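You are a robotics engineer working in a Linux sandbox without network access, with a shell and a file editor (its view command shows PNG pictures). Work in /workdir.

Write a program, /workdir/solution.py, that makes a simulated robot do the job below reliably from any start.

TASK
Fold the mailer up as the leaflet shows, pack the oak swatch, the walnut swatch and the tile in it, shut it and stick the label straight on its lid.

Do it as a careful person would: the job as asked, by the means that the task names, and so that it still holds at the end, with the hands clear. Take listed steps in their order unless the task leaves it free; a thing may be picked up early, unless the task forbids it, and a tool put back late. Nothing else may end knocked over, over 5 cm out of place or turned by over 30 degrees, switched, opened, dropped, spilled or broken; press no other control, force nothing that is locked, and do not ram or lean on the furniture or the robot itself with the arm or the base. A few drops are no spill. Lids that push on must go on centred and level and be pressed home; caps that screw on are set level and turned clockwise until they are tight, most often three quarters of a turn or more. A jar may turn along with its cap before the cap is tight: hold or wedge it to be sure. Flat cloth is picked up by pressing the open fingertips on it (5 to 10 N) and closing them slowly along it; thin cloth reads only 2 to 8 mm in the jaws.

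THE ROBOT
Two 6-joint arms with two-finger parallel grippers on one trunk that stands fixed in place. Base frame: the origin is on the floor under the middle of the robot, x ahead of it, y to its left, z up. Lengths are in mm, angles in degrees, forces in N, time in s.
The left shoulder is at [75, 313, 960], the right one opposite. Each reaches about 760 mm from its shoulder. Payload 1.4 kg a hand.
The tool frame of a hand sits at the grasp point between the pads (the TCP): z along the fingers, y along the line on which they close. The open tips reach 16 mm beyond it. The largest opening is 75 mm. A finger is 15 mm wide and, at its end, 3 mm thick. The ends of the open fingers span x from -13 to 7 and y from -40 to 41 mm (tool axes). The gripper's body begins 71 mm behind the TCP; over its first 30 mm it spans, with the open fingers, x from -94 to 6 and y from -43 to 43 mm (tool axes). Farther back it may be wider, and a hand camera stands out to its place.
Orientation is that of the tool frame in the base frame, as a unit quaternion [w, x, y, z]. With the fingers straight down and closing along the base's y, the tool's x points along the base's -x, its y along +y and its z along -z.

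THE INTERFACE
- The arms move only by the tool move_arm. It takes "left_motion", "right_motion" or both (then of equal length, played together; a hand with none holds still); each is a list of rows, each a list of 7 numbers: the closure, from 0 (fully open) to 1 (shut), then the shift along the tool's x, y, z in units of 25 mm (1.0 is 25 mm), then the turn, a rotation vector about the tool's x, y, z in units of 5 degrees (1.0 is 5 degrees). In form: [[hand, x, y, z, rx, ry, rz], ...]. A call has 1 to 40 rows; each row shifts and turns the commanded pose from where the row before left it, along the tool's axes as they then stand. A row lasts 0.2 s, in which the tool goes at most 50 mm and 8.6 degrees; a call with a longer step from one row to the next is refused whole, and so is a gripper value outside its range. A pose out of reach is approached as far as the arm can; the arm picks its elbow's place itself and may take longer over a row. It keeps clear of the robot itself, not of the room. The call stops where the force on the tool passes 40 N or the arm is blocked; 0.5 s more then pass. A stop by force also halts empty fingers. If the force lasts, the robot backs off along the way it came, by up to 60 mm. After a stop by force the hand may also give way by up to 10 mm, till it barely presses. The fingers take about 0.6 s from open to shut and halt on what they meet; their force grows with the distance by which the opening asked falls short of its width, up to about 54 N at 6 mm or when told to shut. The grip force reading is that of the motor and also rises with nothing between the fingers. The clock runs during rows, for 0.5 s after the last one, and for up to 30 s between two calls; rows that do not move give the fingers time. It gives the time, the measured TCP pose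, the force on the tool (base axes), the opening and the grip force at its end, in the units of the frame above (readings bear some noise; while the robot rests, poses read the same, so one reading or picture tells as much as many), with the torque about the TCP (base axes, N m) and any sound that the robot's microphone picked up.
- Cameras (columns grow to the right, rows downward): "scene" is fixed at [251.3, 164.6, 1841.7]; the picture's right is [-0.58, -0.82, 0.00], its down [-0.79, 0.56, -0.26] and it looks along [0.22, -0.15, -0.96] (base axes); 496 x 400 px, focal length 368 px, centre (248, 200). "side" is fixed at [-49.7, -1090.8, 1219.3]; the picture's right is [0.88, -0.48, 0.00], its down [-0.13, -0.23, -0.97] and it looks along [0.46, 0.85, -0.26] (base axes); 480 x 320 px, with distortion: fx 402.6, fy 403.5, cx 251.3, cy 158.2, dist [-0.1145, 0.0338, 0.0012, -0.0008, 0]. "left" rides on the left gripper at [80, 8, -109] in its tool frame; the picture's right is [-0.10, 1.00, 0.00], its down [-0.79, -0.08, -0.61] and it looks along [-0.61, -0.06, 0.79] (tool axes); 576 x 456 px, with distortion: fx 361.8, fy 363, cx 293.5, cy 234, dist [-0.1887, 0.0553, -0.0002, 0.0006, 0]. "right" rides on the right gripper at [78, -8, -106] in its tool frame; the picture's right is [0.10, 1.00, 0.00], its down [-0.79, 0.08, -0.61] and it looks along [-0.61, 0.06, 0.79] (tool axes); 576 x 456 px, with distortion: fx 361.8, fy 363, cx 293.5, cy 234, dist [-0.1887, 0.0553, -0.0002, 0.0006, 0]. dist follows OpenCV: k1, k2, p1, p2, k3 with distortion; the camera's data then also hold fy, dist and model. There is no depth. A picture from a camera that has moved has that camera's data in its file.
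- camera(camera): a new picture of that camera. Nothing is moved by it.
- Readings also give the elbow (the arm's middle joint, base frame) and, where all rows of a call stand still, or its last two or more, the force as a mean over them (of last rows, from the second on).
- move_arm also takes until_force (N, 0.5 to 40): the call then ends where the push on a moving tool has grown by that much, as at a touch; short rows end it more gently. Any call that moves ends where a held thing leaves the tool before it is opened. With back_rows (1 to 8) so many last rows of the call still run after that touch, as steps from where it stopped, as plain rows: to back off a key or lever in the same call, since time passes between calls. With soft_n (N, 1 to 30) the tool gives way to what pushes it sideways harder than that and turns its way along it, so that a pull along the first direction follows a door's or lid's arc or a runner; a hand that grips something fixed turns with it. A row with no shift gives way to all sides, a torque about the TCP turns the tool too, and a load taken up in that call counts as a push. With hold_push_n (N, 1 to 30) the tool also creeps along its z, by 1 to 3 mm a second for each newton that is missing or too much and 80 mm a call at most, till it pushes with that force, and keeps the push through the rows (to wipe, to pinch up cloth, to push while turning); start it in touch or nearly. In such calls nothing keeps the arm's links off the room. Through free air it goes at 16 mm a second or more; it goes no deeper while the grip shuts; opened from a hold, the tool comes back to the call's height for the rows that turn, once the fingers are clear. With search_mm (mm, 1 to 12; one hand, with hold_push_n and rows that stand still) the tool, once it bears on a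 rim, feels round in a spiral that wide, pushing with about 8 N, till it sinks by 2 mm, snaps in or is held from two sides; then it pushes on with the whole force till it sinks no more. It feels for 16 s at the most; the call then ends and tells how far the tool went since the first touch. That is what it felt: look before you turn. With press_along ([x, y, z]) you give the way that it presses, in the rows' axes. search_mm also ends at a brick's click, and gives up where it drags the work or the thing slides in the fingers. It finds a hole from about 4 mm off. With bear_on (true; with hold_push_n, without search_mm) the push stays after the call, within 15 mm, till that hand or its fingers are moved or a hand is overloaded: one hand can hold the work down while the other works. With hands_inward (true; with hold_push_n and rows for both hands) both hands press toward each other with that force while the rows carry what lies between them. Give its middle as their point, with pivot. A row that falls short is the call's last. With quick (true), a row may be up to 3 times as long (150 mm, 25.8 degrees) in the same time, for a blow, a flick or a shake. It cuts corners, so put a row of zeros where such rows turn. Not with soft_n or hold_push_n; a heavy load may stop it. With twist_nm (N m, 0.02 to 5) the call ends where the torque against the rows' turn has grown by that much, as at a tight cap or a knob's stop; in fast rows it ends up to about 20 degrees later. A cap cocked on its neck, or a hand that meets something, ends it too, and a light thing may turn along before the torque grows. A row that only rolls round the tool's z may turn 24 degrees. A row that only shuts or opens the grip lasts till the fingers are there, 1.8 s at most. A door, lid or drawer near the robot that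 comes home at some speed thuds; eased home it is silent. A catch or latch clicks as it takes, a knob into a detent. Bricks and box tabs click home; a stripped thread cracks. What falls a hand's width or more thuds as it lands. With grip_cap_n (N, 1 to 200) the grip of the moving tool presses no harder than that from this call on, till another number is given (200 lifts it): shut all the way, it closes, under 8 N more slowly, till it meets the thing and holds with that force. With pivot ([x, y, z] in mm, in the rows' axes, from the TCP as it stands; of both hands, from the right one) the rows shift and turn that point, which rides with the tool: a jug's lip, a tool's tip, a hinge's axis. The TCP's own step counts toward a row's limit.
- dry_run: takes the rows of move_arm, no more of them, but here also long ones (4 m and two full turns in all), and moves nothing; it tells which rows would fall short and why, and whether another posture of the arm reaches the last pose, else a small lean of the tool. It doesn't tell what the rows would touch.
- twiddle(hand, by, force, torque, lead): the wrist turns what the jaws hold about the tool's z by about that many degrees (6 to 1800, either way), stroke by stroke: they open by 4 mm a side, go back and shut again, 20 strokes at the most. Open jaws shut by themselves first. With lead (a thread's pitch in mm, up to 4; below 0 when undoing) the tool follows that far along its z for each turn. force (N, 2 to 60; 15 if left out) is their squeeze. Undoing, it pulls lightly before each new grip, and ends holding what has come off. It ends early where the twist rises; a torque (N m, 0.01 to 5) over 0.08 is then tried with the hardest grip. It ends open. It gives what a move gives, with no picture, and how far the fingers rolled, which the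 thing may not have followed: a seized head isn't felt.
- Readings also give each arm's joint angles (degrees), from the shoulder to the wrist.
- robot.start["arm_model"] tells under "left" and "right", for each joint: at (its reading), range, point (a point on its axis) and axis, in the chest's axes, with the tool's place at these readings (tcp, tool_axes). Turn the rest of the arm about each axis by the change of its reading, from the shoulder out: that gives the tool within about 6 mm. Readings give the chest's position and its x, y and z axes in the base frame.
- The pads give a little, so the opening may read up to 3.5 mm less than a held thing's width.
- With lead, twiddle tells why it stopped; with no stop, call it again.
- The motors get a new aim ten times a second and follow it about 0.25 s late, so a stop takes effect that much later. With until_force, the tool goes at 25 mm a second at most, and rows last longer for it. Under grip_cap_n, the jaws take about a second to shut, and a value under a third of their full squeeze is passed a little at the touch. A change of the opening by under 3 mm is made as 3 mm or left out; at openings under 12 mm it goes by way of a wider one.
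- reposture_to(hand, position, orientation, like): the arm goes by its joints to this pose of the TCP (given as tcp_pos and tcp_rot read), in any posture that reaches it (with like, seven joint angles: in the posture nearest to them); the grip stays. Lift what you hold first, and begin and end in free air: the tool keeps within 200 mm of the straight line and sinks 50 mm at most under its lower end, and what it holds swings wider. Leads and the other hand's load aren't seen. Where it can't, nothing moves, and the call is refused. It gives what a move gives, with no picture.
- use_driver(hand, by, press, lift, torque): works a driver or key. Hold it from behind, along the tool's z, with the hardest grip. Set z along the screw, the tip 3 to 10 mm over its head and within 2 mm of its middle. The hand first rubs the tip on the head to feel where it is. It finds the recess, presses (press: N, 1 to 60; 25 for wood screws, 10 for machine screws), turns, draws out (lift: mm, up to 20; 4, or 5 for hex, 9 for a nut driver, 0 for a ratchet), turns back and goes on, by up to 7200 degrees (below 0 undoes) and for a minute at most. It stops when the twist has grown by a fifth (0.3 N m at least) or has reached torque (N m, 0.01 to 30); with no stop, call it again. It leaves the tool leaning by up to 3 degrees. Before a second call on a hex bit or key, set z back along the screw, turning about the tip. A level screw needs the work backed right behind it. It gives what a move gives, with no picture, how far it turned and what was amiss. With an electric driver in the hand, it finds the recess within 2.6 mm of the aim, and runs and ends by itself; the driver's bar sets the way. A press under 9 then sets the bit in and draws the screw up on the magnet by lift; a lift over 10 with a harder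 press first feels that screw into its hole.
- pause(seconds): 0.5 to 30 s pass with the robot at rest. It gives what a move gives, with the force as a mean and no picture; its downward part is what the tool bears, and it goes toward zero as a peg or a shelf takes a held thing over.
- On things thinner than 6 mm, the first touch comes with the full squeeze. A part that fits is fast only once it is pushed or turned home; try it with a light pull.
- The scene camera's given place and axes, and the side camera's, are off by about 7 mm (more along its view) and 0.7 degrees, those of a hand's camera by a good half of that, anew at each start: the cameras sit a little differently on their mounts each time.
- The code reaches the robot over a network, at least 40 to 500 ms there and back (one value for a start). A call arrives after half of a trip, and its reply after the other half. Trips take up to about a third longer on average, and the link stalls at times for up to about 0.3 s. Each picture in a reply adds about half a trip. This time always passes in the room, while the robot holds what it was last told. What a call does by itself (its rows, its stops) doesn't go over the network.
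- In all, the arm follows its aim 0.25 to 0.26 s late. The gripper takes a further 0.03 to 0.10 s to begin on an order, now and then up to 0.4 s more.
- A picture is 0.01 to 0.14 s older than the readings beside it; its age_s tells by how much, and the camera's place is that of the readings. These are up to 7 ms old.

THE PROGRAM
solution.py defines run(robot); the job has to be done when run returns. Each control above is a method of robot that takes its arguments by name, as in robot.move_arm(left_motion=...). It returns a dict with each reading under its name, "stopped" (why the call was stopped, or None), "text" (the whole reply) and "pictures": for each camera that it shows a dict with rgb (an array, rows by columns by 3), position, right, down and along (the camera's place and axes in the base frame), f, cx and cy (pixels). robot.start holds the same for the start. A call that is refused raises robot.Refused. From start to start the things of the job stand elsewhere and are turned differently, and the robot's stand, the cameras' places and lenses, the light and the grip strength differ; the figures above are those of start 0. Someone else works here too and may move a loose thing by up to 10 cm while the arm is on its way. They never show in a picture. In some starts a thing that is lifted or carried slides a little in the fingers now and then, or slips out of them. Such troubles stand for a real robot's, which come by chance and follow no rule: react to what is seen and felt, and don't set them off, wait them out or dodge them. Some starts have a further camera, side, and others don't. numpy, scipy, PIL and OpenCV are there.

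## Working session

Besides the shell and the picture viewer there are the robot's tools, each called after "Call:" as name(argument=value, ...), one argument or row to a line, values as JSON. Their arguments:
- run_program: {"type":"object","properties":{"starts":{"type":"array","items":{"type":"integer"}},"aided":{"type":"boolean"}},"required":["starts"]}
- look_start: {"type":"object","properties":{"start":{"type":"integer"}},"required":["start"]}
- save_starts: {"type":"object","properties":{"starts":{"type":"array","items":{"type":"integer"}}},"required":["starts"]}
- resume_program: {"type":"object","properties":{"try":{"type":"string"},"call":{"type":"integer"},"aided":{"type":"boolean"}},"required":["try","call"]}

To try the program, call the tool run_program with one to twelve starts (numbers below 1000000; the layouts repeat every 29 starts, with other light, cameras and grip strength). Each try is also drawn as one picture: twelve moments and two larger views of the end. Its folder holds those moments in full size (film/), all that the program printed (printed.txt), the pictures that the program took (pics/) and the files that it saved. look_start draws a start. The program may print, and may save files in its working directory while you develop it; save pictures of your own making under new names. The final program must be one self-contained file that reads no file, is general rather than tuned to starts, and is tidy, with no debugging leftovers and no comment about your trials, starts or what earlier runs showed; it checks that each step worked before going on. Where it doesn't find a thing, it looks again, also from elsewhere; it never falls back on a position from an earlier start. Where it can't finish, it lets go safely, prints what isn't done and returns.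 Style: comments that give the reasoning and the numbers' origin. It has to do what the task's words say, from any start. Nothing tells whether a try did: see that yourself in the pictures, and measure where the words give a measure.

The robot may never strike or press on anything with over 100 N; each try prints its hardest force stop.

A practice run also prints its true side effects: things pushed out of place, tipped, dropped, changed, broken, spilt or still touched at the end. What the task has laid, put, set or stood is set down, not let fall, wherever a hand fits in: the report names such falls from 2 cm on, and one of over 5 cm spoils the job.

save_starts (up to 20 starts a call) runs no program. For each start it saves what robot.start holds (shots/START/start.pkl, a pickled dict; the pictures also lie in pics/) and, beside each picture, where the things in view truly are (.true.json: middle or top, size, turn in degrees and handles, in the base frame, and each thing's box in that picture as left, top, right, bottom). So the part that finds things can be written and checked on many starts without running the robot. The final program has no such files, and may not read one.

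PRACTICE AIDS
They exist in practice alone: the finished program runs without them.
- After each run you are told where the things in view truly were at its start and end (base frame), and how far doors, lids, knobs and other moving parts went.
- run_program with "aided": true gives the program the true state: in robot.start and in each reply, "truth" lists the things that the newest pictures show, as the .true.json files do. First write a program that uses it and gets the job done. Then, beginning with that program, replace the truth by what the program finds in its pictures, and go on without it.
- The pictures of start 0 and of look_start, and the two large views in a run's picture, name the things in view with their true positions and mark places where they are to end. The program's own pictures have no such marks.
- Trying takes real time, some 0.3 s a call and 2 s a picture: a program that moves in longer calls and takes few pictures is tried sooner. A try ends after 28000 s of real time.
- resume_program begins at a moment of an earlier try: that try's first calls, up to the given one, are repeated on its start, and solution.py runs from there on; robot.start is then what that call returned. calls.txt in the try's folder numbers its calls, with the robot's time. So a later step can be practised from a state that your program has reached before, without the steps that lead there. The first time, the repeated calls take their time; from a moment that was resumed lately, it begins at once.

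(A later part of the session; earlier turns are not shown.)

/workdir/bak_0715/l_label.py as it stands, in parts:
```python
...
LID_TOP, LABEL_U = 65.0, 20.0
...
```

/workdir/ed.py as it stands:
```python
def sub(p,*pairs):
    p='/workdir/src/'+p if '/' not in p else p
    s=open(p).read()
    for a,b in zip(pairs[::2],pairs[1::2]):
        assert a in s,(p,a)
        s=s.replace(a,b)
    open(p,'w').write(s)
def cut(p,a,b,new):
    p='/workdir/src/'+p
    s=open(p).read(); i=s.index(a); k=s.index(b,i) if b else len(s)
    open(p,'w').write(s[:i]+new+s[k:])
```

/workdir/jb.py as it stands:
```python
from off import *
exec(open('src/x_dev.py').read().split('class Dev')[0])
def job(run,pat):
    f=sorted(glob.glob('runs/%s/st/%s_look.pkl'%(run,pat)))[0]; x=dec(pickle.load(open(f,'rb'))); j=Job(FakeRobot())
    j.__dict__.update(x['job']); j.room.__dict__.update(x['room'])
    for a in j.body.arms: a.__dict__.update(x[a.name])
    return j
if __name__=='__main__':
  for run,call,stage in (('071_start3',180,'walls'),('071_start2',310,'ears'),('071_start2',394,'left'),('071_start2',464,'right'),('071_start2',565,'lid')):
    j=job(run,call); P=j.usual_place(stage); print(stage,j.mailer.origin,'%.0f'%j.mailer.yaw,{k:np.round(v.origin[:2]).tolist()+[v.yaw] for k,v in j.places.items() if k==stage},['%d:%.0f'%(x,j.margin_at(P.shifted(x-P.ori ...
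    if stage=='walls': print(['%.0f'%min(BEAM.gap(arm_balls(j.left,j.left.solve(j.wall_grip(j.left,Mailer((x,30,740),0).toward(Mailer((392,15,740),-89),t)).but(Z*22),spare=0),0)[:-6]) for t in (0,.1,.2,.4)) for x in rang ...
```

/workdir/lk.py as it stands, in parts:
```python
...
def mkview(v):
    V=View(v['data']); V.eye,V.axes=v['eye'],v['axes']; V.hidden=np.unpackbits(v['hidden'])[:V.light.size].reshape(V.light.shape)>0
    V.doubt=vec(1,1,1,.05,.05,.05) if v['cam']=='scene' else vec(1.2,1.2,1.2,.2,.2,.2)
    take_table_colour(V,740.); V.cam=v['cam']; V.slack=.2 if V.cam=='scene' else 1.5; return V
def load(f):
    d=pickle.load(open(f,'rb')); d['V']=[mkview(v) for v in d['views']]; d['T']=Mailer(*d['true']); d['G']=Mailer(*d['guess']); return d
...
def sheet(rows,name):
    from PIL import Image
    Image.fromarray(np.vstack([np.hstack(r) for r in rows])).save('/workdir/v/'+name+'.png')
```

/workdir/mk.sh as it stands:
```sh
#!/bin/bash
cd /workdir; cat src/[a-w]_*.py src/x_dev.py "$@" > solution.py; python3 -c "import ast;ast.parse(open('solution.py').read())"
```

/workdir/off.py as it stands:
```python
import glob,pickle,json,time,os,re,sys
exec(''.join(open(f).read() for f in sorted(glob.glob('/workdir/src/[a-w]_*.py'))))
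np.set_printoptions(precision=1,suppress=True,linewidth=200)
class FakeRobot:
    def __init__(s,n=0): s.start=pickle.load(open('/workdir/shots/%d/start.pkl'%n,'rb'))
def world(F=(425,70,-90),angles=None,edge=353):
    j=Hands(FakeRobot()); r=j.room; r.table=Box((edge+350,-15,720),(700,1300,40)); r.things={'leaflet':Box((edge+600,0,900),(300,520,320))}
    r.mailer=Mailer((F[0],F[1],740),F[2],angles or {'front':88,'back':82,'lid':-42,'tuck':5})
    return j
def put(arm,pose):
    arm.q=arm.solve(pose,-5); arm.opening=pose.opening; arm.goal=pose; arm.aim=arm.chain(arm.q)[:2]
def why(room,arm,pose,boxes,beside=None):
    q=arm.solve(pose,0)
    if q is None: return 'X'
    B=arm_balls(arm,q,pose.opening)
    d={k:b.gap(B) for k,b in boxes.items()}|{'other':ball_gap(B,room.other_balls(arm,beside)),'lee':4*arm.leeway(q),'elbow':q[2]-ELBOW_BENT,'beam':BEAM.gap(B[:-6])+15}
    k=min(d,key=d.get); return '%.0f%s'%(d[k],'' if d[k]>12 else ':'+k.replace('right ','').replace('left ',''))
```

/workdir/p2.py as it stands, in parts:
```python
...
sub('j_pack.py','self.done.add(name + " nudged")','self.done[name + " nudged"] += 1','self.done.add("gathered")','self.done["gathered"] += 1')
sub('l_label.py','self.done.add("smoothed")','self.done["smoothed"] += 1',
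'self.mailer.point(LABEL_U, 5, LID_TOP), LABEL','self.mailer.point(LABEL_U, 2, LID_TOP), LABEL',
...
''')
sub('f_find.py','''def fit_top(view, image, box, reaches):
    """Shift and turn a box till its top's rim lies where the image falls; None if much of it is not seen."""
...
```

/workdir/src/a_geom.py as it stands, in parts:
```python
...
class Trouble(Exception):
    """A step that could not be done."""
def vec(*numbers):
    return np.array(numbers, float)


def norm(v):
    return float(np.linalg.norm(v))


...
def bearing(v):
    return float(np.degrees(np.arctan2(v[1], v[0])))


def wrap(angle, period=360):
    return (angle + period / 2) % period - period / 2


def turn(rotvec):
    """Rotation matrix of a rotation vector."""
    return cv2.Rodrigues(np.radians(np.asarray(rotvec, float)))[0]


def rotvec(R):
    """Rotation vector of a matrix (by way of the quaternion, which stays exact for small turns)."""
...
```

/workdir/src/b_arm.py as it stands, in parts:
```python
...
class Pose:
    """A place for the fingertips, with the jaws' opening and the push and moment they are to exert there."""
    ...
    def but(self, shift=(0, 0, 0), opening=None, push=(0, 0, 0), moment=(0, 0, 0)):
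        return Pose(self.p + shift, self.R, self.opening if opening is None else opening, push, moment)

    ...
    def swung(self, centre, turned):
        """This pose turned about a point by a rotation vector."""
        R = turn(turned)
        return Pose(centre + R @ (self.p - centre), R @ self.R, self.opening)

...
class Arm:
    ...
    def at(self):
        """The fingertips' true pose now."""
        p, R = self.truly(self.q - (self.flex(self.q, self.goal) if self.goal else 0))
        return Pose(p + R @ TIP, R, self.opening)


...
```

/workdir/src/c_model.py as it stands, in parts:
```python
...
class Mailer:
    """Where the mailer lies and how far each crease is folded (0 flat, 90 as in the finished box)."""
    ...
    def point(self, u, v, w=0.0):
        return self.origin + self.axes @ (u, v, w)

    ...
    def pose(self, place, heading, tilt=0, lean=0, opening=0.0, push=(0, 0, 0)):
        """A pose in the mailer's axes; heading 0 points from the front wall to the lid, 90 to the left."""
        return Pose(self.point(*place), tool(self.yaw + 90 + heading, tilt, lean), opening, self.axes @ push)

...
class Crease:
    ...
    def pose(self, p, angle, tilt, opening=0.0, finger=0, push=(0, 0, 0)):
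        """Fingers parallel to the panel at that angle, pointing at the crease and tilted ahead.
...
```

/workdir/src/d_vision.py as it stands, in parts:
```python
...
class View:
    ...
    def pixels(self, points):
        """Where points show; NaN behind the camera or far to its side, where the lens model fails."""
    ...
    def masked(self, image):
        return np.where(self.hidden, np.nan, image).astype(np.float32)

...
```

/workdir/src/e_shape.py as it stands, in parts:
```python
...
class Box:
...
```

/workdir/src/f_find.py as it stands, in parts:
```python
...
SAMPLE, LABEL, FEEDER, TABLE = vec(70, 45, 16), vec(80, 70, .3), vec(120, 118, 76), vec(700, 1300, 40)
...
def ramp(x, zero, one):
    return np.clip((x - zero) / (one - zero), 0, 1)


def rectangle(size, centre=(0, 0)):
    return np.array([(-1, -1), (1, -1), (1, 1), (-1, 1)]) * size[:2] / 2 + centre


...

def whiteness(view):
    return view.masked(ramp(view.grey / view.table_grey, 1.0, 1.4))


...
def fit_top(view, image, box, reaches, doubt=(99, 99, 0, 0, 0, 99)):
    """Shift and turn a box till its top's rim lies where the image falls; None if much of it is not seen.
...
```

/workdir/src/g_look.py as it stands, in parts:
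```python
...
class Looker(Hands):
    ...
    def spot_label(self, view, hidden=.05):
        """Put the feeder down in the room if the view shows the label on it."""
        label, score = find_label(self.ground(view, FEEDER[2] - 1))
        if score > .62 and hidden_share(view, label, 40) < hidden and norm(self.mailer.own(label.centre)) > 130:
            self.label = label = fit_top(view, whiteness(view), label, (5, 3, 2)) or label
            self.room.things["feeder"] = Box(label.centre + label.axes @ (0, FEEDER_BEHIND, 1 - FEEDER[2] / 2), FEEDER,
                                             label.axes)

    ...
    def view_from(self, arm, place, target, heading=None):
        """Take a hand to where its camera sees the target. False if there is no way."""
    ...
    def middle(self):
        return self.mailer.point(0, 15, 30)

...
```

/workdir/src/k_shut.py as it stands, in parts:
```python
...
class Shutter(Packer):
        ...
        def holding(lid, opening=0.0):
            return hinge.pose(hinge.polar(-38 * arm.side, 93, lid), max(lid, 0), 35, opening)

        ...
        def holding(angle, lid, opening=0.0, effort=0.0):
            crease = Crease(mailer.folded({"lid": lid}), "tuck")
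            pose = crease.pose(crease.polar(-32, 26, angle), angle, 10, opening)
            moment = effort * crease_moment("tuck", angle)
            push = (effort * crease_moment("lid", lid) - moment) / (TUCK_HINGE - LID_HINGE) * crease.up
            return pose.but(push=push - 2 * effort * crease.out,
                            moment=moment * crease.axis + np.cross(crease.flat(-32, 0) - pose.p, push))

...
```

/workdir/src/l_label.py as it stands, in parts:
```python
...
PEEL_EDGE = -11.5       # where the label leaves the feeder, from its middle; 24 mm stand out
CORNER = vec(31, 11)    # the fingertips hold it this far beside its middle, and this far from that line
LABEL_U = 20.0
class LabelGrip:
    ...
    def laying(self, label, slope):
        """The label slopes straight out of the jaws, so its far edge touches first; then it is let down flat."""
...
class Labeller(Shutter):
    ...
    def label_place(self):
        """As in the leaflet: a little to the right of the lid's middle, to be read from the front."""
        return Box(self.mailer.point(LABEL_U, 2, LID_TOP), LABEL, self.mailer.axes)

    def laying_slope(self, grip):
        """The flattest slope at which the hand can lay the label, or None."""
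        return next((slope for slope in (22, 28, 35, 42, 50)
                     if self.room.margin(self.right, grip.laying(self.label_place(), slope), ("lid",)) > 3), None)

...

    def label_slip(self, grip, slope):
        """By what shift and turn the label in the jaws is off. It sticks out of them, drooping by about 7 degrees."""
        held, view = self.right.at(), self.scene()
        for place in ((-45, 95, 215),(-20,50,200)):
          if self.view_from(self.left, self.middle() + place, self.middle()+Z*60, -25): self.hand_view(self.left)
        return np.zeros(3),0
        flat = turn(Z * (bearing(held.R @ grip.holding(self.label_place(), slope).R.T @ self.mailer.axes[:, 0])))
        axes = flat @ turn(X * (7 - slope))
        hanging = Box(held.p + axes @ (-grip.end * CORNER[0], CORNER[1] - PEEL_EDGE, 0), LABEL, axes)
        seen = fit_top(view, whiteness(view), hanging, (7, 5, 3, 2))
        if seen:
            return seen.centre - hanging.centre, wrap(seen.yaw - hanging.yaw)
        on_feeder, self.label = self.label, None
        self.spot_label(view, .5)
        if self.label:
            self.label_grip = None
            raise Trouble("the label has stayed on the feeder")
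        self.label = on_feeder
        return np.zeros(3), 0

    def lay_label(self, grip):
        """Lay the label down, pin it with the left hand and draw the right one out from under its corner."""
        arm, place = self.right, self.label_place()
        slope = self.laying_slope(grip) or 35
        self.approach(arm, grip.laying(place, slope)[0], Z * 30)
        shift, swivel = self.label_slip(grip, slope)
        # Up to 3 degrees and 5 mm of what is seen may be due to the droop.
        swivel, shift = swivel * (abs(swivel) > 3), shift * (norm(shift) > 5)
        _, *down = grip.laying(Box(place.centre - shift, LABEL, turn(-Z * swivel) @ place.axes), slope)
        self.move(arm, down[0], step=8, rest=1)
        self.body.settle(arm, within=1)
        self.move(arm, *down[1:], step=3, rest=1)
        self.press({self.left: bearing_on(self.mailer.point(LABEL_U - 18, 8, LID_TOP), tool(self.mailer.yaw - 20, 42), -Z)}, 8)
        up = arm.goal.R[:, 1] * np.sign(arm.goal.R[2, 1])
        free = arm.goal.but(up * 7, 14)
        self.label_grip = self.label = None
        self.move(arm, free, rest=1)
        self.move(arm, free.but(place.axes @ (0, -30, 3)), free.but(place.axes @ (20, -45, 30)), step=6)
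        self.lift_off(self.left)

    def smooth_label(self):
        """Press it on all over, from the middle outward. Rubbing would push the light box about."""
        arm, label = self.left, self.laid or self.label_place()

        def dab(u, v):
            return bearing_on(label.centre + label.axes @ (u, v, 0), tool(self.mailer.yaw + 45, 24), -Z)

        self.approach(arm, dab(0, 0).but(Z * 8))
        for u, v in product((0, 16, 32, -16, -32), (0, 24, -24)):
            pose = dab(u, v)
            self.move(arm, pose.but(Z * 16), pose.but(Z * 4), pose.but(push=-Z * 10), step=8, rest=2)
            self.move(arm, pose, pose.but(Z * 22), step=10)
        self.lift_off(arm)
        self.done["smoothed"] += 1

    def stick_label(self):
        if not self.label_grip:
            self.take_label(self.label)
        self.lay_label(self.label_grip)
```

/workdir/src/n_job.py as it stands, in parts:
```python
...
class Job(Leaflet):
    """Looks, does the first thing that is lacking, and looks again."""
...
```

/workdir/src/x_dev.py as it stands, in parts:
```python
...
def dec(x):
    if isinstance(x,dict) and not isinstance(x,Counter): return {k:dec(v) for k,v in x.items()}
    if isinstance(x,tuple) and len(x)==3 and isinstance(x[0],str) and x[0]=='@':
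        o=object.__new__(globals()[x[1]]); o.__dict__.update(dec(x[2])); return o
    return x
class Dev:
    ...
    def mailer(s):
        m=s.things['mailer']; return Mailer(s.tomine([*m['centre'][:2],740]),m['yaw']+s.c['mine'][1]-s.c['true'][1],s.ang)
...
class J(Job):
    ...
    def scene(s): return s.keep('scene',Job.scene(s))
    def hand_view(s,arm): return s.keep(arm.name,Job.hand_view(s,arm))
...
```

```bash
cd /workdir && cat > lb2.py <<'EOF'
from lk import *
from jb import dec
def jobat(run,n):
    x=dec(pickle.load(open('runs/%s/st/%d.pkl'%(run,n),'rb'))); j=Job(FakeRobot()); j.__dict__.update(x['job']); j.room.__dict__.update(x['room'])
    for a in j.body.arms: a.__dict__.update(x[a.name])
    return j,x
rows=[]
for f in sorted(glob.glob('runs/074_*/in_*stick_label.pkl')):
    d=pickle.load(open(f,'rb')); run=f.split('/')[1]; row=[]
    for v in d['views']:
        j,x=jobat(run,v['n']-1); V=mkview(v); grip=j.label_grip; slope=j.laying_slope(grip) or 35
        held=j.right.at()
        flat = turn(Z * (bearing(held.R @ grip.holding(j.label_place(), slope).R.T @ j.mailer.axes[:, 0])))
        axes = flat @ turn(X * (7 - slope))
        hanging = Box(held.p + axes @ (-grip.end * CORNER[0], CORNER[1] - PEEL_EDGE, 0), LABEL, axes)
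        if v['cam']=='scene': print(run,grip.side,grip.skew,slope,'hand yaw %.1f'%wrap(hanging.yaw-j.mailer.yaw)); continue
        img=V.masked(ramp(V.grey/V.table_grey,1.0,1.4)*ramp(V.warmth-V.table_warmth,.2,.12))
        img=np.where(np.isnan(img),np.nan,cv2.morphologyEx(np.nan_to_num(img),cv2.MORPH_CLOSE,np.ones((7,7))))
        seen=fit_top(V,img,hanging,(22,14,8,4,3),(8,8,5,10,10,10))
        im=(np.dstack([np.nan_to_num(img)]*3)*128+V.rgb//2).astype(np.uint8)
        for b,c in ((hanging,(255,0,0)),(seen,(0,255,0))):
            if b: cv2.polylines(im,[np.round(V.pixels(b.centre+np.c_[rectangle(LABEL),np.zeros(4)]@b.axes.T)).astype(np.int32)],True,c,1)
        c=np.round(V.pixels(hanging.centre[None])[0]).astype(int); row.append(np.pad(im,((100,100),(100,100),(0,0)))[c[1]:c[1]+200,c[0]:c[0]+200])
        if seen: print('  ',(seen.centre-hanging.centre)@j.mailer.axes,rotvec(hanging.axes.T@seen.axes),'yaw %.1f'%wrap(seen.yaw-j.mailer.yaw))
    rows.append(row)
sheet([rows[0]+rows[1]+rows[2],rows[3]+rows[4]+rows[5]],'lb2')
EOF
python3 lb2.py
```

```text
074_start10 -1 -15 28 hand yaw -0.1
   [-2.3 -6.3 -4.1] [-13.2  -4.3   2.5] yaw 4.0
   [-2.1 -6.  -3.5] [-13.1  -4.3   1.9] yaw 3.5
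074_start4 1 0 22 hand yaw 0.0
   [-1.6 -3.4  7.4] [14.2  5.8  3.1] yaw 2.3
   [ 1.2 -1.5  6.8] [13.9  5.4  3.1] yaw 2.4
074_start6 -1 -15 28 hand yaw 0.2
   [ -3.2 -10.7  -1.7] [-13.7  -4.1   1.2] yaw 3.1
   [ -3.  -11.2  -2. ] [-13.8  -3.8   0.9] yaw 2.8
074_start7 -1 -15 28 hand yaw -0.0
   [-2.4 -5.9 -4.6] [-13.8  -4.3   1.9] yaw 3.7
   [-1.1 -5.8 -6.3] [-13.8  -4.2   1.4] yaw 3.3
074_start8 -1 -15 28 hand yaw 0.1
   [ 0.8 -6.6 -5.3] [-13.2  -4.1   2. ] yaw 3.8
   [ 1.3 -6.3 -4.2] [-13.3  -4.3   1.3] yaw 3.1
074_start9 -1 -15 28 hand yaw 0.0
   [-1.1 -6.1 -4.7] [-13.5  -3.7   2.1] yaw 3.6
   [-1.4 -7.4 -4.3] [-13.7  -4.    1.3] yaw 3.0
```

View /workdir/v/lb2.png

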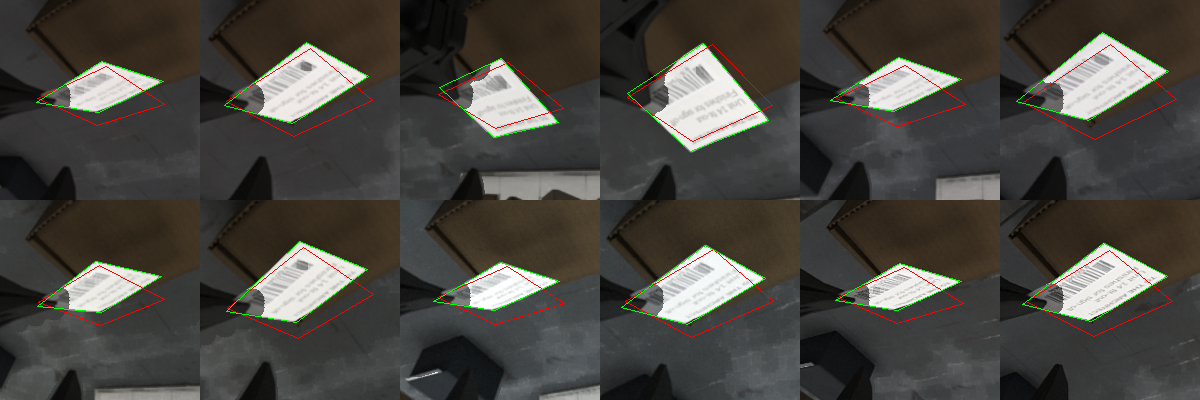

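```bash
cd /workdir && cat > p3.py <<'EOF'
from ed import *
cut('l_label.py','    def label_slip(self','    def lay_label','''    def label_slip(self, grip, slope):
        """By what shift and turn the label is off in the jaws, as the left hand's camera sees it."""
        held, label = self.right.at(), self.label_place()
        # It sticks out of the jaws and droops by about 7 degrees.
        axes = held.R @ grip.holding(label, slope).R.T @ label.axes @ turn(-X * (slope + 7))
        corner = vec(grip.end * CORNER[0], PEEL_EDGE - CORNER[1], 0)
        hanging = Box(held.p - axes @ corner, LABEL, axes)
        for place in ((-20, 50, 200), (-45, 95, 215)):
            if self.view_from(self.left, self.middle() + place, self.middle() + Z * 60, -25):
                view = self.hand_view(self.left)
                seen = fit_top(view, whiteness(view, 7), hanging, (30, 22, 14, 8, 4, 3), (8, 8, 5, 15, 10, 15))
                if seen:
                    slid = (seen.centre + seen.axes @ corner - held.p) @ seen.axes
                    return label.axes @ (slid * (1, 1, 0)), rotvec(axes.T @ seen.axes)[2]
        on_feeder, self.label = self.label, None
        self.spot_label(self.scene(), .5)
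        if self.label:
            self.label_grip = None
            raise Trouble("the label has stayed on the feeder")
        self.label = on_feeder
        return np.zeros(3), 0

''')
sub('l_label.py','''        # Up to 3 degrees and 5 mm of what is seen may be due to the droop.
        swivel, shift = swivel * (abs(swivel) > 3), shift * (norm(shift) > 5)
        _, *down = grip.laying(Box(place.centre - shift, LABEL, turn(-Z * swivel) @ place.axes), slope)
''','''        # Up to 2 degrees and 8 mm of what is seen may be due to the label's curl.
        swivel, shift = swivel * (abs(swivel) > 2), shift * (norm(shift) > 8)
        pinched = grip.holding(place, slope).p
        _, *down = [pose.swung(pinched, -Z * swivel).but(-shift) for pose in grip.laying(place, slope)]
''','self.mailer.point(LABEL_U, 2, LID_TOP), LABEL','self.mailer.point(LABEL_U, 4, LID_TOP), LABEL',
'pose.but(Z * 16), pose.but(Z * 4), pose.but(push=-Z * 10), step=8','pose.but(Z * 16), pose, pose.but(push=-Z * 10), step=4')
sub('f_find.py','''def whiteness(view):
    return view.masked(ramp(view.grey / view.table_grey, 1.0, 1.4))
''','''def whiteness(view, closed=1):
    """Of a label; print that is narrower than so many pixels is closed over."""
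    white = ramp(view.grey / view.table_grey, 1.0, 1.4) * ramp(view.warmth - view.table_warmth, .24, .14)
    return view.masked(cv2.morphologyEx(white.astype(np.float32), cv2.MORPH_CLOSE, np.ones((closed, closed))))
''')
EOF
python3 p3.py; cat > lb3.py <<'EOF'
from lk import *
from jb import dec
def jobat(run,n):
    x=dec(pickle.load(open('runs/%s/st/%d.pkl'%(run,n),'rb'))); j=Job(FakeRobot()); j.__dict__.update(x['job']); j.room.__dict__.update(x['room'])
    for a in j.body.arms: a.__dict__.update(x[a.name])
    return j,x
for f in sorted(glob.glob('runs/074_*/in_*stick_label.pkl')):
    d=pickle.load(open(f,'rb')); run=f.split('/')[1]; out=[]
    for v in d['views'][1:]:
        j,x=jobat(run,v['n']-1); V=mkview(v); grip=j.label_grip; slope=j.laying_slope(grip) or 35
        j.view_from=lambda *a:True; j.hand_view=lambda a:V
        s,t=j.label_slip(grip,slope); out.append('%s %.1f'%((s@j.mailer.axes)[:2],t))
        if v is d['views'][-1]:
          R0=j.right.at()
          for rot,sh in ((10,(0,0,0)),(-12,(5,-5,0))):
            ax=R0.R@grip.holding(j.label_place(),slope).R.T@j.mailer.axes@turn(-X*(slope+7))
            j.right.at=lambda:Pose(R0.p-ax@sh,turn(-ax[:,2]*rot)@R0.R)
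            s,t=j.label_slip(grip,slope); out.append('| %s %.1f'%((s@j.mailer.axes)[:2],t))
    print(run,*out)
# laid label fits
for f in sorted(glob.glob('runs/07[014]_*/look_*smooth_label.pkl')):
    d=load(f); M=Mailer(*d['fit']); V=d['V'][0]; c,y=d['things']['label']; o=[]
    for cl in (1,3):
        b=fit_top(V,whiteness(V,cl),Box(vec(*c[:2],M.origin[2]+65)+(2,2,0),LABEL,turn(Z*(y+3))),(5,3,2)); o.append('%s %.1f'%((b.centre-c)[:2],wrap(b.yaw-y)))
    print(f[5:16],o)
EOF
python3 lb3.py
```

```text
074_start10 [-1.3 -1.9] 2.0 [-1.5 -2.5] 1.4 | [-1.4 -2.4] 11.4 | [ 2.9 -8.3] -10.7
074_start4 [-1.1 -3. ] 3.7 [ 1.9 -1.2] 3.7 | [ 2.2 -1. ] 13.5 | [ 6.2 -6. ] -8.0
074_start6 [-2.7 -7.6] 0.7 [-2.9 -8.2] 0.6 | [-3.  -8.4] 10.5 | [  1.6 -13.9] -11.4
074_start7 [-1.6 -1.7] 1.5 [-1.  -1.4] 1.0 | [-0.8 -1. ] 11.0 | [ 3.5 -7. ] -11.0
074_start8 [ 1.3 -2.2] 1.5 [ 1.5 -2.9] 0.7 | [ 1.8 -2.5] 10.7 | [ 6.3 -8.3] -11.3
074_start9 [-0.4 -1.8] 1.4 [-1.3 -3.9] 0.6 | [-1.2 -3.7] 10.5 | [ 3.1 -9.7] -11.5
070_start1/ ['[-5.7 16.9] 0.8', '[-5.8 16.9] 0.8']
071_start2/ ['[-0.1  0.4] 1.0', '[-0.   0.4] 1.1']
071_start3/ ['[1.3 0.5] -0.6', '[1.4 0.5] -0.6']
071_start5/ ['[1.2 0.1] 0.0', '[1.1 0.1] 0.0']
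074_start10 ['[0.9 1.4] -0.5', '[0.9 1.4] -0.5']
074_start4/ ['[-2.   0.3] -0.7', '[-2.   0.3] -0.7']
074_start6/ ['[1.5 0.1] -0.4', '[1.4 0. ] -0.5']
074_start7/ ['[ 0.7 -0.1] -0.1', '[ 0.8 -0.1] -0.2']
074_start8/ ['[-1.4  0.2] -0.0', '[-1.3  0.3] -0.0']
074_start9/ ['[0.5 0.1] -0.7', '[0.5 0.1] -0.7']
```

```bash
cd /workdir && ./mk.sh && python3 -c "import solution" && echo ok
```

```text
ok
```

Call:
run_program(
  starts=[11,12,13,14,15,16,17,18,19,20],
  aided=true,
)

```text
start 11: the program ran to its end; ended at 1819 s after 885 calls; force stops 2, the hardest at 40 N; side effects: none; picture: runs/075_start11/film.png
truly, at the start (base frame, mm): mailer middle [397.0, -58.0, 741.0], turned -65.0 degrees; oak swatch middle [281.0, 397.0, 748.0], turned 9.0 degrees; mailer inside top [401.0, -56.0, 743.0], turned -65.0 degrees; walnut swatch middle [418.0, 168.0, 748.0], turned 130.0 degrees; tile middle [325.0, 249.0, 748.0], turned 89.0 degrees; label middle [475.0, -320.0, 815.0], turned -110.0 degrees; mailer left inner wall middle [316.0, 119.0, 741.0], turned to 0.0 degrees (shut 90.0, open 0.0); mailer left wall top middle [330.0, 87.0, 741.0], turned to 0.0 degrees (shut 90.0, open 0.0); mailer left outer wall middle [345.0, 56.0, 741.0], turned to -0.0 degrees (shut 90.0, open 0.0); mailer left front ear middle [270.0, 11.0, 741.0], turned to -0.0 degrees (shut 90.0, open 0.0); mailer left back ear middle [428.0, 83.0, 741.0], turned to 0.0 degrees (shut 90.0, open 0.0); label feeder middle [520.0, -336.0, 777.0], turned -110.0 degrees; mailer left lid wing middle [512.0, 110.0, 741.0], turned to 0.0 degrees (shut 90.0, open 0.0); mailer front wall middle [317.0, -94.0, 741.0], turned to 0.0 degrees (shut 90.0, open 0.0); mailer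 back wall middle [477.0, -21.0, 741.0], turned to -0.0 degrees (shut 90.0, open 0.0); mailer right inner wall middle [478.0, -234.0, 741.0], turned to 0.0 degrees (shut 90.0, open 0.0)
truly, at the end (base frame, mm): mailer middle [391.0, 15.0, 741.0], turned -87.0 degrees; oak swatch middle [396.0, 63.0, 751.0], turned 2.0 degrees; mailer inside top [395.0, 15.0, 743.0], turned -87.0 degrees; walnut swatch middle [400.0, -28.0, 751.0], turned -178.0 degrees; tile middle [394.0, 18.0, 751.0], turned -178.0 degrees; label middle [390.0, -5.0, 804.0], turned -87.0 degrees; mailer left wall top middle [386.0, 105.0, 805.0], turned to 84.9 degrees (shut 90.0, open 0.0); mailer left outer wall middle [386.0, 108.0, 773.0], turned to 89.6 degrees (shut 90.0, open 0.0); mailer left front ear middle [354.0, 103.0, 772.0], turned to 89.5 degrees (shut 90.0, open 0.0); mailer right wall top middle [395.0, -76.0, 805.0], turned to 90.3 degrees (shut 90.0, open 0.0); mailer left lid wing middle [387.0, 95.0, 780.0], turned to 93.3 degrees (shut 90.0, open 0.0); mailer left inner wall middle [386.0, 101.0, 774.0], turned to 94.4 degrees (shut 90.0, open 0.0); mailer left back ear middle [417.0, 106.0, 771.0], turned to 89.5 degrees (shut 90.0, open 0.0); mailer right front ear middle [363.0, -77.0, 772.0], turned to 89.5 degrees (shut 90.0, open 0.0); label feeder middle [520.0, -336.0, 777.0], turned -110.0 degrees; mailer right outer wall middle [395.0, -79.0, 773.0], turned to 89.6 degrees (shut 90.0, open 0.0)
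truly, parts that move: mailer left inner wall turns from 90 (shut) to 0 (open) degrees: 0 at the start, -0.1 to 107.9 on the way, 94.4 at the end; mailer left wall top turns from 90 (shut) to 0 (open) degrees: 0 at the start, -0.4 to 99 on the way, 84.9 at the end; mailer left outer wall turns from 90 (shut) to 0 (open) degrees: -0 at the start, -7.4 to 90.4 on the way, 89.6 at the end; mailer left front ear turns from 90 (shut) to 0 (open) degrees: -0 at the start, -27.4 to 148.8 on the way, 89.5 at the end; mailer left back ear turns from 90 (shut) to 0 (open) degrees: 0 at the start, -20.7 to 148.4 on the way, 89.5 at the end; mailer left lid wing turns from 90 (shut) to 0 (open) degrees: 0 at the start, -2.2 to 157.5 on the way, 93.3 at the end; mailer front wall turns from 90 (shut) to 0 (open) degrees: 0 at the start, 0 to 146.3 on the way, 89.3 at the end; mailer back wall turns from 90 (shut) to 0 (open) degrees: -0 at the start, -0 to 143.9 on the way, 91.1 at the end
Trying to set the oak swatch aside: the oak swatch has been moved.

start 12: the program ran to its end; ended at 1698 s after 824 calls; force stops 2, the hardest at 40 N; side effects: none; picture: runs/075_start12/film.png
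truly, at the start (base frame, mm): mailer middle [493.0, 40.0, 741.0], turned 1.0 degrees; oak swatch middle [464.0, 446.0, 748.0], turned -60.0 degrees; mailer inside top [493.0, 44.0, 743.0], turned 1.0 degrees; walnut swatch middle [648.0, 288.0, 748.0], turned 157.0 degrees; tile middle [624.0, 455.0, 748.0], turned -147.0 degrees; label middle [414.0, -345.0, 815.0], turned -112.0 degrees; mailer left inner wall middle [299.0, 37.0, 741.0], turned to -0.0 degrees (shut 90.0, open 0.0); mailer left front ear middle [380.0, -49.0, 741.0], turned to -0.0 degrees (shut 90.0, open 0.0); mailer left wall top middle [334.0, 37.0, 741.0], turned to -0.0 degrees (shut 90.0, open 0.0); mailer left outer wall middle [368.0, 38.0, 741.0], turned to -0.0 degrees (shut 90.0, open 0.0); mailer left back ear middle [377.0, 125.0, 741.0], turned to 0.0 degrees (shut 90.0, open 0.0); mailer front wall middle [495.0, -48.0, 741.0], turned to 0.0 degrees (shut 90.0, open 0.0); mailer back wall middle [492.0, 128.0, 741.0], turned to -0.0 degrees (shut 90.0, open 0.0); mailer left lid wing middle [386.0, 213.0, 741.0], turned to 0.0 degrees (shut 90.0, open 0.0); mailer right front ear middle [610.0, -45.0, 741.0], turned to -0.0 degrees (shut 90.0, open 0.0); label feeder middle [458.0, -363.0, 777.0], turned -112.0 degrees
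truly, at the end (base frame, mm): mailer middle [386.0, 23.0, 741.0], turned -87.0 degrees; oak swatch middle [386.0, 75.0, 751.0], turned -1.0 degrees; mailer inside top [390.0, 23.0, 743.0], turned -87.0 degrees; walnut swatch middle [385.0, -18.0, 751.0], turned 179.0 degrees; tile middle [390.0, 28.0, 751.0], turned 179.0 degrees; label middle [383.0, 3.0, 804.0], turned -87.0 degrees; mailer left wall top middle [381.0, 113.0, 805.0], turned to 84.9 degrees (shut 90.0, open 0.0); label feeder middle [458.0, -363.0, 777.0], turned -112.0 degrees; mailer left front ear middle [350.0, 112.0, 772.0], turned to 89.5 degrees (shut 90.0, open 0.0); mailer left outer wall middle [381.0, 117.0, 773.0], turned to 89.6 degrees (shut 90.0, open 0.0); mailer left lid wing middle [383.0, 104.0, 779.0], turned to 92.9 degrees (shut 90.0, open 0.0); mailer left inner wall middle [382.0, 110.0, 774.0], turned to 94.4 degrees (shut 90.0, open 0.0); mailer right wall top middle [390.0, -67.0, 805.0], turned to 89.2 degrees (shut 90.0, open 0.0); mailer left back ear middle [412.0, 115.0, 771.0], turned to 89.5 degrees (shut 90.0, open 0.0); mailer right front ear middle [358.0, -68.0, 772.0], turned to 89.5 degrees (shut 90.0, open 0.0); mailer right outer wall middle [390.0, -70.0, 773.0], turned to 89.6 degrees (shut 90.0, open 0.0)
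truly, parts that move: mailer left inner wall turns from 90 (shut) to 0 (open) degrees: -0 at the start, -0 to 109.7 on the way, 94.4 at the end; mailer left front ear turns from 90 (shut) to 0 (open) degrees: -0 at the start, -25.5 to 149.2 on the way, 89.5 at the end; mailer left wall top turns from 90 (shut) to 0 (open) degrees: -0 at the start, -0.4 to 98.3 on the way, 84.9 at the end; mailer left outer wall turns from 90 (shut) to 0 (open) degrees: -0 at the start, -6.7 to 90.4 on the way, 89.6 at the end; mailer left back ear turns from 90 (shut) to 0 (open) degrees: 0 at the start, -23 to 148.7 on the way, 89.5 at the end; mailer front wall turns from 90 (shut) to 0 (open) degrees: 0 at the start, 0 to 145.6 on the way, 89.3 at the end; mailer back wall turns from 90 (shut) to 0 (open) degrees: -0 at the start, -0.1 to 144.8 on the way, 91 at the end; mailer left lid wing turns from 90 (shut) to 0 (open) degrees: 0 at the start, -1.8 to 156.8 on the way, 92.9 at the end

start 13: the program ran to its end; ended at 1937 s after 943 calls; force stops 2, the hardest at 40 N; side effects: none; picture: runs/075_start13/film.png
truly, at the start (base frame, mm): mailer middle [452.0, 55.0, 741.0], turned -94.0 degrees; oak swatch middle [575.0, 270.0, 748.0], turned 112.0 degrees; mailer inside top [456.0, 55.0, 743.0], turned -94.0 degrees; walnut swatch middle [538.0, 493.0, 748.0], turned -152.0 degrees; tile middle [711.0, 278.0, 748.0], turned -43.0 degrees; label middle [460.0, -346.0, 815.0], turned -114.0 degrees; mailer left front ear middle [374.0, 177.0, 741.0], turned to -0.0 degrees (shut 90.0, open 0.0); mailer right front ear middle [356.0, -53.0, 741.0], turned to -0.0 degrees (shut 90.0, open 0.0); mailer left outer wall middle [461.0, 180.0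, 741.0], turned to -0.0 degrees (shut 90.0, open 0.0); mailer left wall top middle [464.0, 215.0, 741.0], turned to 0.0 degrees (shut 90.0, open 0.0); mailer left inner wall middle [467.0, 249.0, 741.0], turned to 0.0 degrees (shut 90.0, open 0.0); mailer front wall middle [364.0, 62.0, 741.0], turned to -0.0 degrees (shut 90.0, open 0.0); mailer right outer wall middle [442.0, -69.0, 741.0], turned to -0.0 degrees (shut 90.0, open 0.0); mailer right wall top middle [439.0, -104.0, 741.0], turned to 0.0 degrees (shut 90.0, open 0.0); mailer right inner wall middle [437.0, -138.0, 741.0], turned to 0.0 degrees (shut 90.0, open 0.0); mailer left back ear middle [547.0, 163.0, 741.0], turned to 0.0 degrees (shut 90.0, open 0.0)
truly, at the end (base frame, mm): mailer middle [394.0, 13.0, 741.0], turned -89.0 degrees; oak swatch middle [396.0, 61.0, 751.0], turned 179.0 degrees; mailer inside top [398.0, 13.0, 743.0], turned -89.0 degrees; walnut swatch middle [397.0, -31.0, 751.0], turned 179.0 degrees; tile middle [395.0, 15.0, 751.0], turned -1.0 degrees; label middle [391.0, -7.0, 805.0], turned -88.0 degrees; mailer left wall top middle [392.0, 103.0, 805.0], turned to 82.3 degrees (shut 90.0, open 0.0); mailer left front ear middle [360.0, 102.0, 772.0], turned to 89.5 degrees (shut 90.0, open 0.0); mailer right wall top middle [396.0, -77.0, 805.0], turned to 89.6 degrees (shut 90.0, open 0.0); mailer left outer wall middle [392.0, 106.0, 773.0], turned to 89.6 degrees (shut 90.0, open 0.0); mailer left lid wing middle [392.0, 95.0, 780.0], turned to 91.0 degrees (shut 90.0, open 0.0); mailer left inner wall middle [392.0, 99.0, 774.0], turned to 96.9 degrees (shut 90.0, open 0.0); mailer left back ear middle [423.0, 104.0, 771.0], turned to 89.5 degrees (shut 90.0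, open 0.0); mailer right front ear middle [364.0, -78.0, 772.0], turned to 89.5 degrees (shut 90.0, open 0.0); label feeder middle [504.0, -366.0, 777.0], turned -114.0 degrees; mailer right outer wall middle [396.0, -81.0, 773.0], turned to 89.6 degrees (shut 90.0, open 0.0)
truly, parts that move: mailer left front ear turns from 90 (shut) to 0 (open) degrees: -0 at the start, -23.8 to 149.2 on the way, 89.5 at the end; mailer right front ear turns from 90 (shut) to 0 (open) degrees: -0 at the start, -23.8 to 149.5 on the way, 89.5 at the end; mailer left outer wall turns from 90 (shut) to 0 (open) degrees: -0 at the start, -8.3 to 90.4 on the way, 89.6 at the end; mailer left wall top turns from 90 (shut) to 0 (open) degrees: 0 at the start, -0.4 to 99 on the way, 82.3 at the end; mailer left inner wall turns from 90 (shut) to 0 (open) degrees: 0 at the start, 0 to 109.6 on the way, 96.9 at the end; mailer front wall turns from 90 (shut) to 0 (open) degrees: -0 at the start, -0 to 145 on the way, 89.3 at the end; mailer right outer wall turns from 90 (shut) to 0 (open) degrees: -0 at the start, -7.8 to 90.4 on the way, 89.6 at the end; mailer right wall top turns from 90 (shut) to 0 (open) degrees: 0 at the start, -0.4 to 99.3 on the way, 89.6 at the end
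Trying to set the oak swatch aside: the oak swatch has been moved.
Trying to pack the tile: the tile slipped out of the fingers.

start 14: the program ran to its end; ended at 1629 s after 845 calls; force stops 0; side effects: none; picture: runs/075_start14/film.png
truly, at the start (base frame, mm): mailer middle [390.0, 67.0, 741.0], turned -92.0 degrees; oak swatch middle [427.0, 479.0, 748.0], turned 147.0 degrees; mailer inside top [394.0, 67.0, 743.0], turned -92.0 degrees; walnut swatch middle [499.0, 364.0, 748.0], turned -135.0 degrees; tile middle [622.0, 300.0, 748.0], turned 101.0 degrees; label middle [560.0, -291.0, 815.0], turned -89.0 degrees; mailer right front ear middle [298.0, -44.0, 741.0], turned to -0.0 degrees (shut 90.0, open 0.0); mailer front wall middle [302.0, 71.0, 741.0], turned to -0.0 degrees (shut 90.0, open 0.0); mailer right outer wall middle [385.0, -58.0, 741.0], turned to -0.0 degrees (shut 90.0, open 0.0); mailer right wall top middle [383.0, -93.0, 741.0], turned to 0.0 degrees (shut 90.0, open 0.0); mailer right inner wall middle [382.0, -127.0, 741.0], turned to 0.0 degrees (shut 90.0, open 0.0); mailer left front ear middle [308.0, 185.0, 741.0], turned to -0.0 degrees (shut 90.0, open 0.0); mailer right back ear middle [472.0, -52.0, 741.0], turned to 0.0 degrees (shut 90.0, open 0.0); mailer back wall middle [478.0, 63.0, 741.0], turned to -0.0 degrees (shut 90.0, open 0.0); mailer left outer wall middle [395.0, 192.0, 741.0], turned to -0.0 degrees (shut 90.0, open 0.0); mailer left wall top middle [397.0, 227.0, 741.0], turned to 0.0 degrees (shut 90.0, open 0.0)
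truly, at the end (base frame, mm): mailer middle [399.0, 16.0, 741.0], turned -86.0 degrees; oak swatch middle [395.0, 66.0, 751.0], turned -180.0 degrees; mailer inside top [403.0, 17.0, 743.0], turned -86.0 degrees; walnut swatch middle [400.0, -26.0, 751.0], turned -180.0 degrees; tile middle [401.0, 20.0, 751.0], turned -180.0 degrees; label middle [397.0, -3.0, 804.0], turned -86.0 degrees; mailer left wall top middle [393.0, 106.0, 805.0], turned to 88.9 degrees (shut 90.0, open 0.0); mailer right wall top middle [404.0, -74.0, 805.0], turned to 89.9 degrees (shut 90.0, open 0.0); mailer left front ear middle [361.0, 104.0, 772.0], turned to 89.5 degrees (shut 90.0, open 0.0); mailer left outer wall middle [393.0, 110.0, 773.0], turned to 89.6 degrees (shut 90.0, open 0.0); mailer left lid wing middle [395.0, 98.0, 779.0], turned to 91.9 degrees (shut 90.0, open 0.0); mailer left inner wall middle [393.0, 103.0, 774.0], turned to 90.5 degrees (shut 90.0, open 0.0); mailer right front ear middle [373.0, -76.0, 772.0], turned to 89.5 degrees (shut 90.0, open 0.0); mailer left back ear middle [424.0, 108.0, 771.0], turned to 89.5 degrees (shut 90.0, open 0.0); mailer right outer wall middle [404.0, -77.0, 773.0], turned to 89.6 degrees (shut 90.0, open 0.0); mailer right inner wall middle [404.0, -70.0, 774.0], turned to 89.5 degrees (shut 90.0, open 0.0)
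truly, parts that move: mailer right front ear turns from 90 (shut) to 0 (open) degrees: -0 at the start, -27.8 to 149.2 on the way, 89.5 at the end; mailer front wall turns from 90 (shut) to 0 (open) degrees: -0 at the start, -0 to 146.4 on the way, 89.3 at the end; mailer right outer wall turns from 90 (shut) to 0 (open) degrees: -0 at the start, -5.7 to 90.4 on the way, 89.6 at the end; mailer right wall top turns from 90 (shut) to 0 (open) degrees: 0 at the start, -0.4 to 99.5 on the way, 89.9 at the end; mailer right inner wall turns from 90 (shut) to 0 (open) degrees: 0 at the start, 0 to 110.2 on the way, 89.5 at the end; mailer left front ear turns from 90 (shut) to 0 (open) degrees: -0 at the start, -27.8 to 148.8 on the way, 89.5 at the end; mailer right back ear turns from 90 (shut) to 0 (open) degrees: 0 at the start, -9.3 to 147.7 on the way, 89.5 at the end; mailer back wall turns from 90 (shut) to 0 (open) degrees: -0 at the start, -0.1 to 143.7 on the way, 91.1 at the end

start 15: the program ran to its end; ended at 2136 s after 861 calls; force stops 2, the hardest at 40 N; side effects: none; picture: runs/075_start15/film.png
truly, at the start (base frame, mm): mailer middle [371.0, -40.0, 741.0], turned -61.0 degrees; oak swatch middle [418.0, 350.0, 748.0], turned 59.0 degrees; mailer inside top [374.0, -38.0, 743.0], turned -61.0 degrees; walnut swatch middle [384.0, 219.0, 748.0], turned 112.0 degrees; tile middle [675.0, 314.0, 748.0], turned -98.0 degrees; label middle [463.0, -406.0, 815.0], turned -91.0 degrees; mailer front wall middle [294.0, -82.0, 741.0], turned to 0.0 degrees (shut 90.0, open 0.0); mailer left front ear middle [239.0, 19.0, 741.0], turned to -0.0 degrees (shut 90.0, open 0.0); mailer left inner wall middle [277.0, 130.0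, 741.0], turned to 0.0 degrees (shut 90.0, open 0.0); mailer left wall top middle [293.0, 100.0, 741.0], turned to 0.0 degrees (shut 90.0, open 0.0); mailer left outer wall middle [310.0, 69.0, 741.0], turned to -0.0 degrees (shut 90.0, open 0.0); mailer left back ear middle [391.0, 102.0, 741.0], turned to 0.0 degrees (shut 90.0, open 0.0); mailer right front ear middle [350.0, -183.0, 741.0], turned to -0.0 degrees (shut 90.0, open 0.0); mailer right outer wall middle [431.0, -150.0, 741.0], turned to -0.0 degrees (shut 90.0, open 0.0); mailer left lid wing middle [473.0, 136.0, 741.0], turned to 0.0 degrees (shut 90.0, open 0.0); mailer back wall middle [448.0, 3.0, 741.0], turned to -0.0 degrees (shut 90.0, open 0.0)
truly, at the end (base frame, mm): mailer middle [376.0, 22.0, 741.0], turned -90.0 degrees; oak swatch middle [378.0, 73.0, 751.0], turned -4.0 degrees; mailer inside top [380.0, 22.0, 743.0], turned -90.0 degrees; walnut swatch middle [368.0, -19.0, 751.0], turned 176.0 degrees; tile middle [377.0, 27.0, 751.0], turned -3.0 degrees; label middle [378.0, 3.0, 804.0], turned -89.0 degrees; mailer left wall top middle [375.0, 112.0, 805.0], turned to 84.6 degrees (shut 90.0, open 0.0); mailer left front ear middle [344.0, 112.0, 772.0], turned to 89.5 degrees (shut 90.0, open 0.0); mailer left outer wall middle [375.0, 115.0, 773.0], turned to 89.6 degrees (shut 90.0, open 0.0); mailer left lid wing middle [376.0, 102.0, 779.0], turned to 93.2 degrees (shut 90.0, open 0.0); mailer left inner wall middle [375.0, 108.0, 774.0], turned to 94.7 degrees (shut 90.0, open 0.0); mailer right wall top middle [376.0, -68.0, 805.0], turned to 84.0 degrees (shut 90.0, open 0.0); mailer left back ear middle [406.0, 112.0, 771.0], turned to 89.5 degrees (shut 90.0, open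 0.0); mailer right outer wall middle [376.0, -72.0, 773.0], turned to 89.6 degrees (shut 90.0, open 0.0); mailer right front ear middle [344.0, -68.0, 772.0], turned to 89.5 degrees (shut 90.0, open 0.0); mailer right inner wall middle [376.0, -65.0, 774.0], turned to 95.3 degrees (shut 90.0, open 0.0)
truly, parts that move: mailer front wall turns from 90 (shut) to 0 (open) degrees: 0 at the start, 0 to 144.6 on the way, 89.3 at the end; mailer left front ear turns from 90 (shut) to 0 (open) degrees: -0 at the start, -22.5 to 149.8 on the way, 89.5 at the end; mailer left inner wall turns from 90 (shut) to 0 (open) degrees: 0 at the start, 0 to 109.5 on the way, 94.7 at the end; mailer left wall top turns from 90 (shut) to 0 (open) degrees: 0 at the start, -0.4 to 98.2 on the way, 84.6 at the end; mailer left outer wall turns from 90 (shut) to 0 (open) degrees: -0 at the start, -7.2 to 90.4 on the way, 89.6 at the end; mailer left back ear turns from 90 (shut) to 0 (open) degrees: 0 at the start, -19.8 to 148.2 on the way, 89.5 at the end; mailer right front ear turns from 90 (shut) to 0 (open) degrees: -0 at the start, -22.5 to 149.2 on the way, 89.5 at the end; mailer right outer wall turns from 90 (shut) to 0 (open) degrees: -0 at the start, -6.8 to 90.4 on the way, 89.6 at the end

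start 16: the program ran to its end; ended at 1880 s after 912 calls; force stops 1, the hardest at 40 N; side effects: none; picture: runs/075_start16/film.png
truly, at the start (base frame, mm): mailer middle [474.0, 91.0, 741.0], turned 67.0 degrees; oak swatch middle [505.0, 415.0, 748.0], turned 153.0 degrees; mailer inside top [470.0, 93.0, 743.0], turned 67.0 degrees; walnut swatch middle [369.0, 409.0, 748.0], turned -29.0 degrees; tile middle [648.0, 264.0, 748.0], turned 135.0 degrees; label middle [511.0, -264.0, 815.0], turned -119.0 degrees; mailer left lid wing middle [272.0, 63.0, 741.0], turned to 0.0 degrees (shut 90.0, open 0.0); mailer left back ear middle [349.0, 20.0, 741.0], turned to 0.0 degrees (shut 90.0, open 0.0); mailer left inner wall middle [397.0, -87.0, 741.0], turned to 0.0 degrees (shut 90.0, open 0.0); mailer left wall top middle [411.0, -56.0, 741.0], turned to 0.0 degrees (shut 90.0, open 0.0); mailer left outer wall middle [424.0, -24.0, 741.0], turned to -0.0 degrees (shut 90.0, open 0.0); mailer right lid wing middle [354.0, 257.0, 741.0], turned to 0.0 degrees (shut 90.0, open 0.0); mailer tuck flap middle [237.0, 192.0, 741.0], turned to -0.0 degrees (shut 90.0, open 0.0); mailer lid middle [313.0, 160.0, 741.0], turned to -0.0 degrees (shut 90.0, open 0.0); mailer back wall middle [393.0, 126.0, 741.0], turned to -0.0 degrees (shut 90.0, open 0.0); mailer right back ear middle [439.0, 231.0, 741.0], turned to 0.0 degrees (shut 90.0, open 0.0)
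truly, at the end (base frame, mm): mailer middle [392.0, 15.0, 741.0], turned -86.0 degrees; oak swatch middle [387.0, 63.0, 751.0], turned -177.0 degrees; mailer inside top [396.0, 15.0, 743.0], turned -86.0 degrees; walnut swatch middle [392.0, -29.0, 751.0], turned 3.0 degrees; tile middle [398.0, 17.0, 751.0], turned -178.0 degrees; label middle [391.0, -3.0, 804.0], turned -85.0 degrees; mailer left wall top middle [385.0, 105.0, 805.0], turned to 83.5 degrees (shut 90.0, open 0.0); mailer left outer wall middle [385.0, 108.0, 773.0], turned to 89.6 degrees (shut 90.0, open 0.0); mailer right wall top middle [399.0, -75.0, 804.0], turned to 91.6 degrees (shut 90.0, open 0.0); mailer left front ear middle [354.0, 102.0, 772.0], turned to 89.5 degrees (shut 90.0, open 0.0); mailer left inner wall middle [386.0, 101.0, 774.0], turned to 95.8 degrees (shut 90.0, open 0.0); mailer left lid wing middle [387.0, 95.0, 779.0], turned to 94.0 degrees (shut 90.0, open 0.0); mailer left back ear middle [416.0, 107.0, 771.0], turned to 89.5 degrees (shut 90.0, open 0.0); mailer right front ear middle [367.0, -78.0, 772.0], turned to 89.5 degrees (shut 90.0, open 0.0); mailer right outer wall middle [399.0, -79.0, 773.0], turned to 89.6 degrees (shut 90.0, open 0.0); mailer right lid wing middle [399.0, -66.0, 779.0], turned to 92.6 degrees (shut 90.0, open 0.0)
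truly, parts that move: mailer left lid wing turns from 90 (shut) to 0 (open) degrees: 0 at the start, -2.1 to 161.7 on the way, 94 at the end; mailer left back ear turns from 90 (shut) to 0 (open) degrees: 0 at the start, -16.3 to 148.6 on the way, 89.5 at the end; mailer left inner wall turns from 90 (shut) to 0 (open) degrees: 0 at the start, 0 to 111.3 on the way, 95.8 at the end; mailer left wall top turns from 90 (shut) to 0 (open) degrees: 0 at the start, -0.4 to 99.2 on the way, 83.5 at the end; mailer left outer wall turns from 90 (shut) to 0 (open) degrees: -0 at the start, -6.9 to 90.4 on the way, 89.6 at the end; mailer right lid wing turns from 90 (shut) to 0 (open) degrees: 0 at the start, -1.4 to 161.2 on the way, 92.6 at the end; mailer tuck flap turns from 90 (shut) to 0 (open) degrees: -0 at the start, -0 to 144.6 on the way, 88.3 at the end; mailer lid turns from 90 (shut) to 0 (open) degrees: -0 at the start, -81.9 to 91.4 on the way, 91.3 at the end

start 17: the program ran to its end; ended at 2204 s after 1130 calls; force stops 26, the hardest at 40 N; side effects: none; picture: runs/075_start17/film.png
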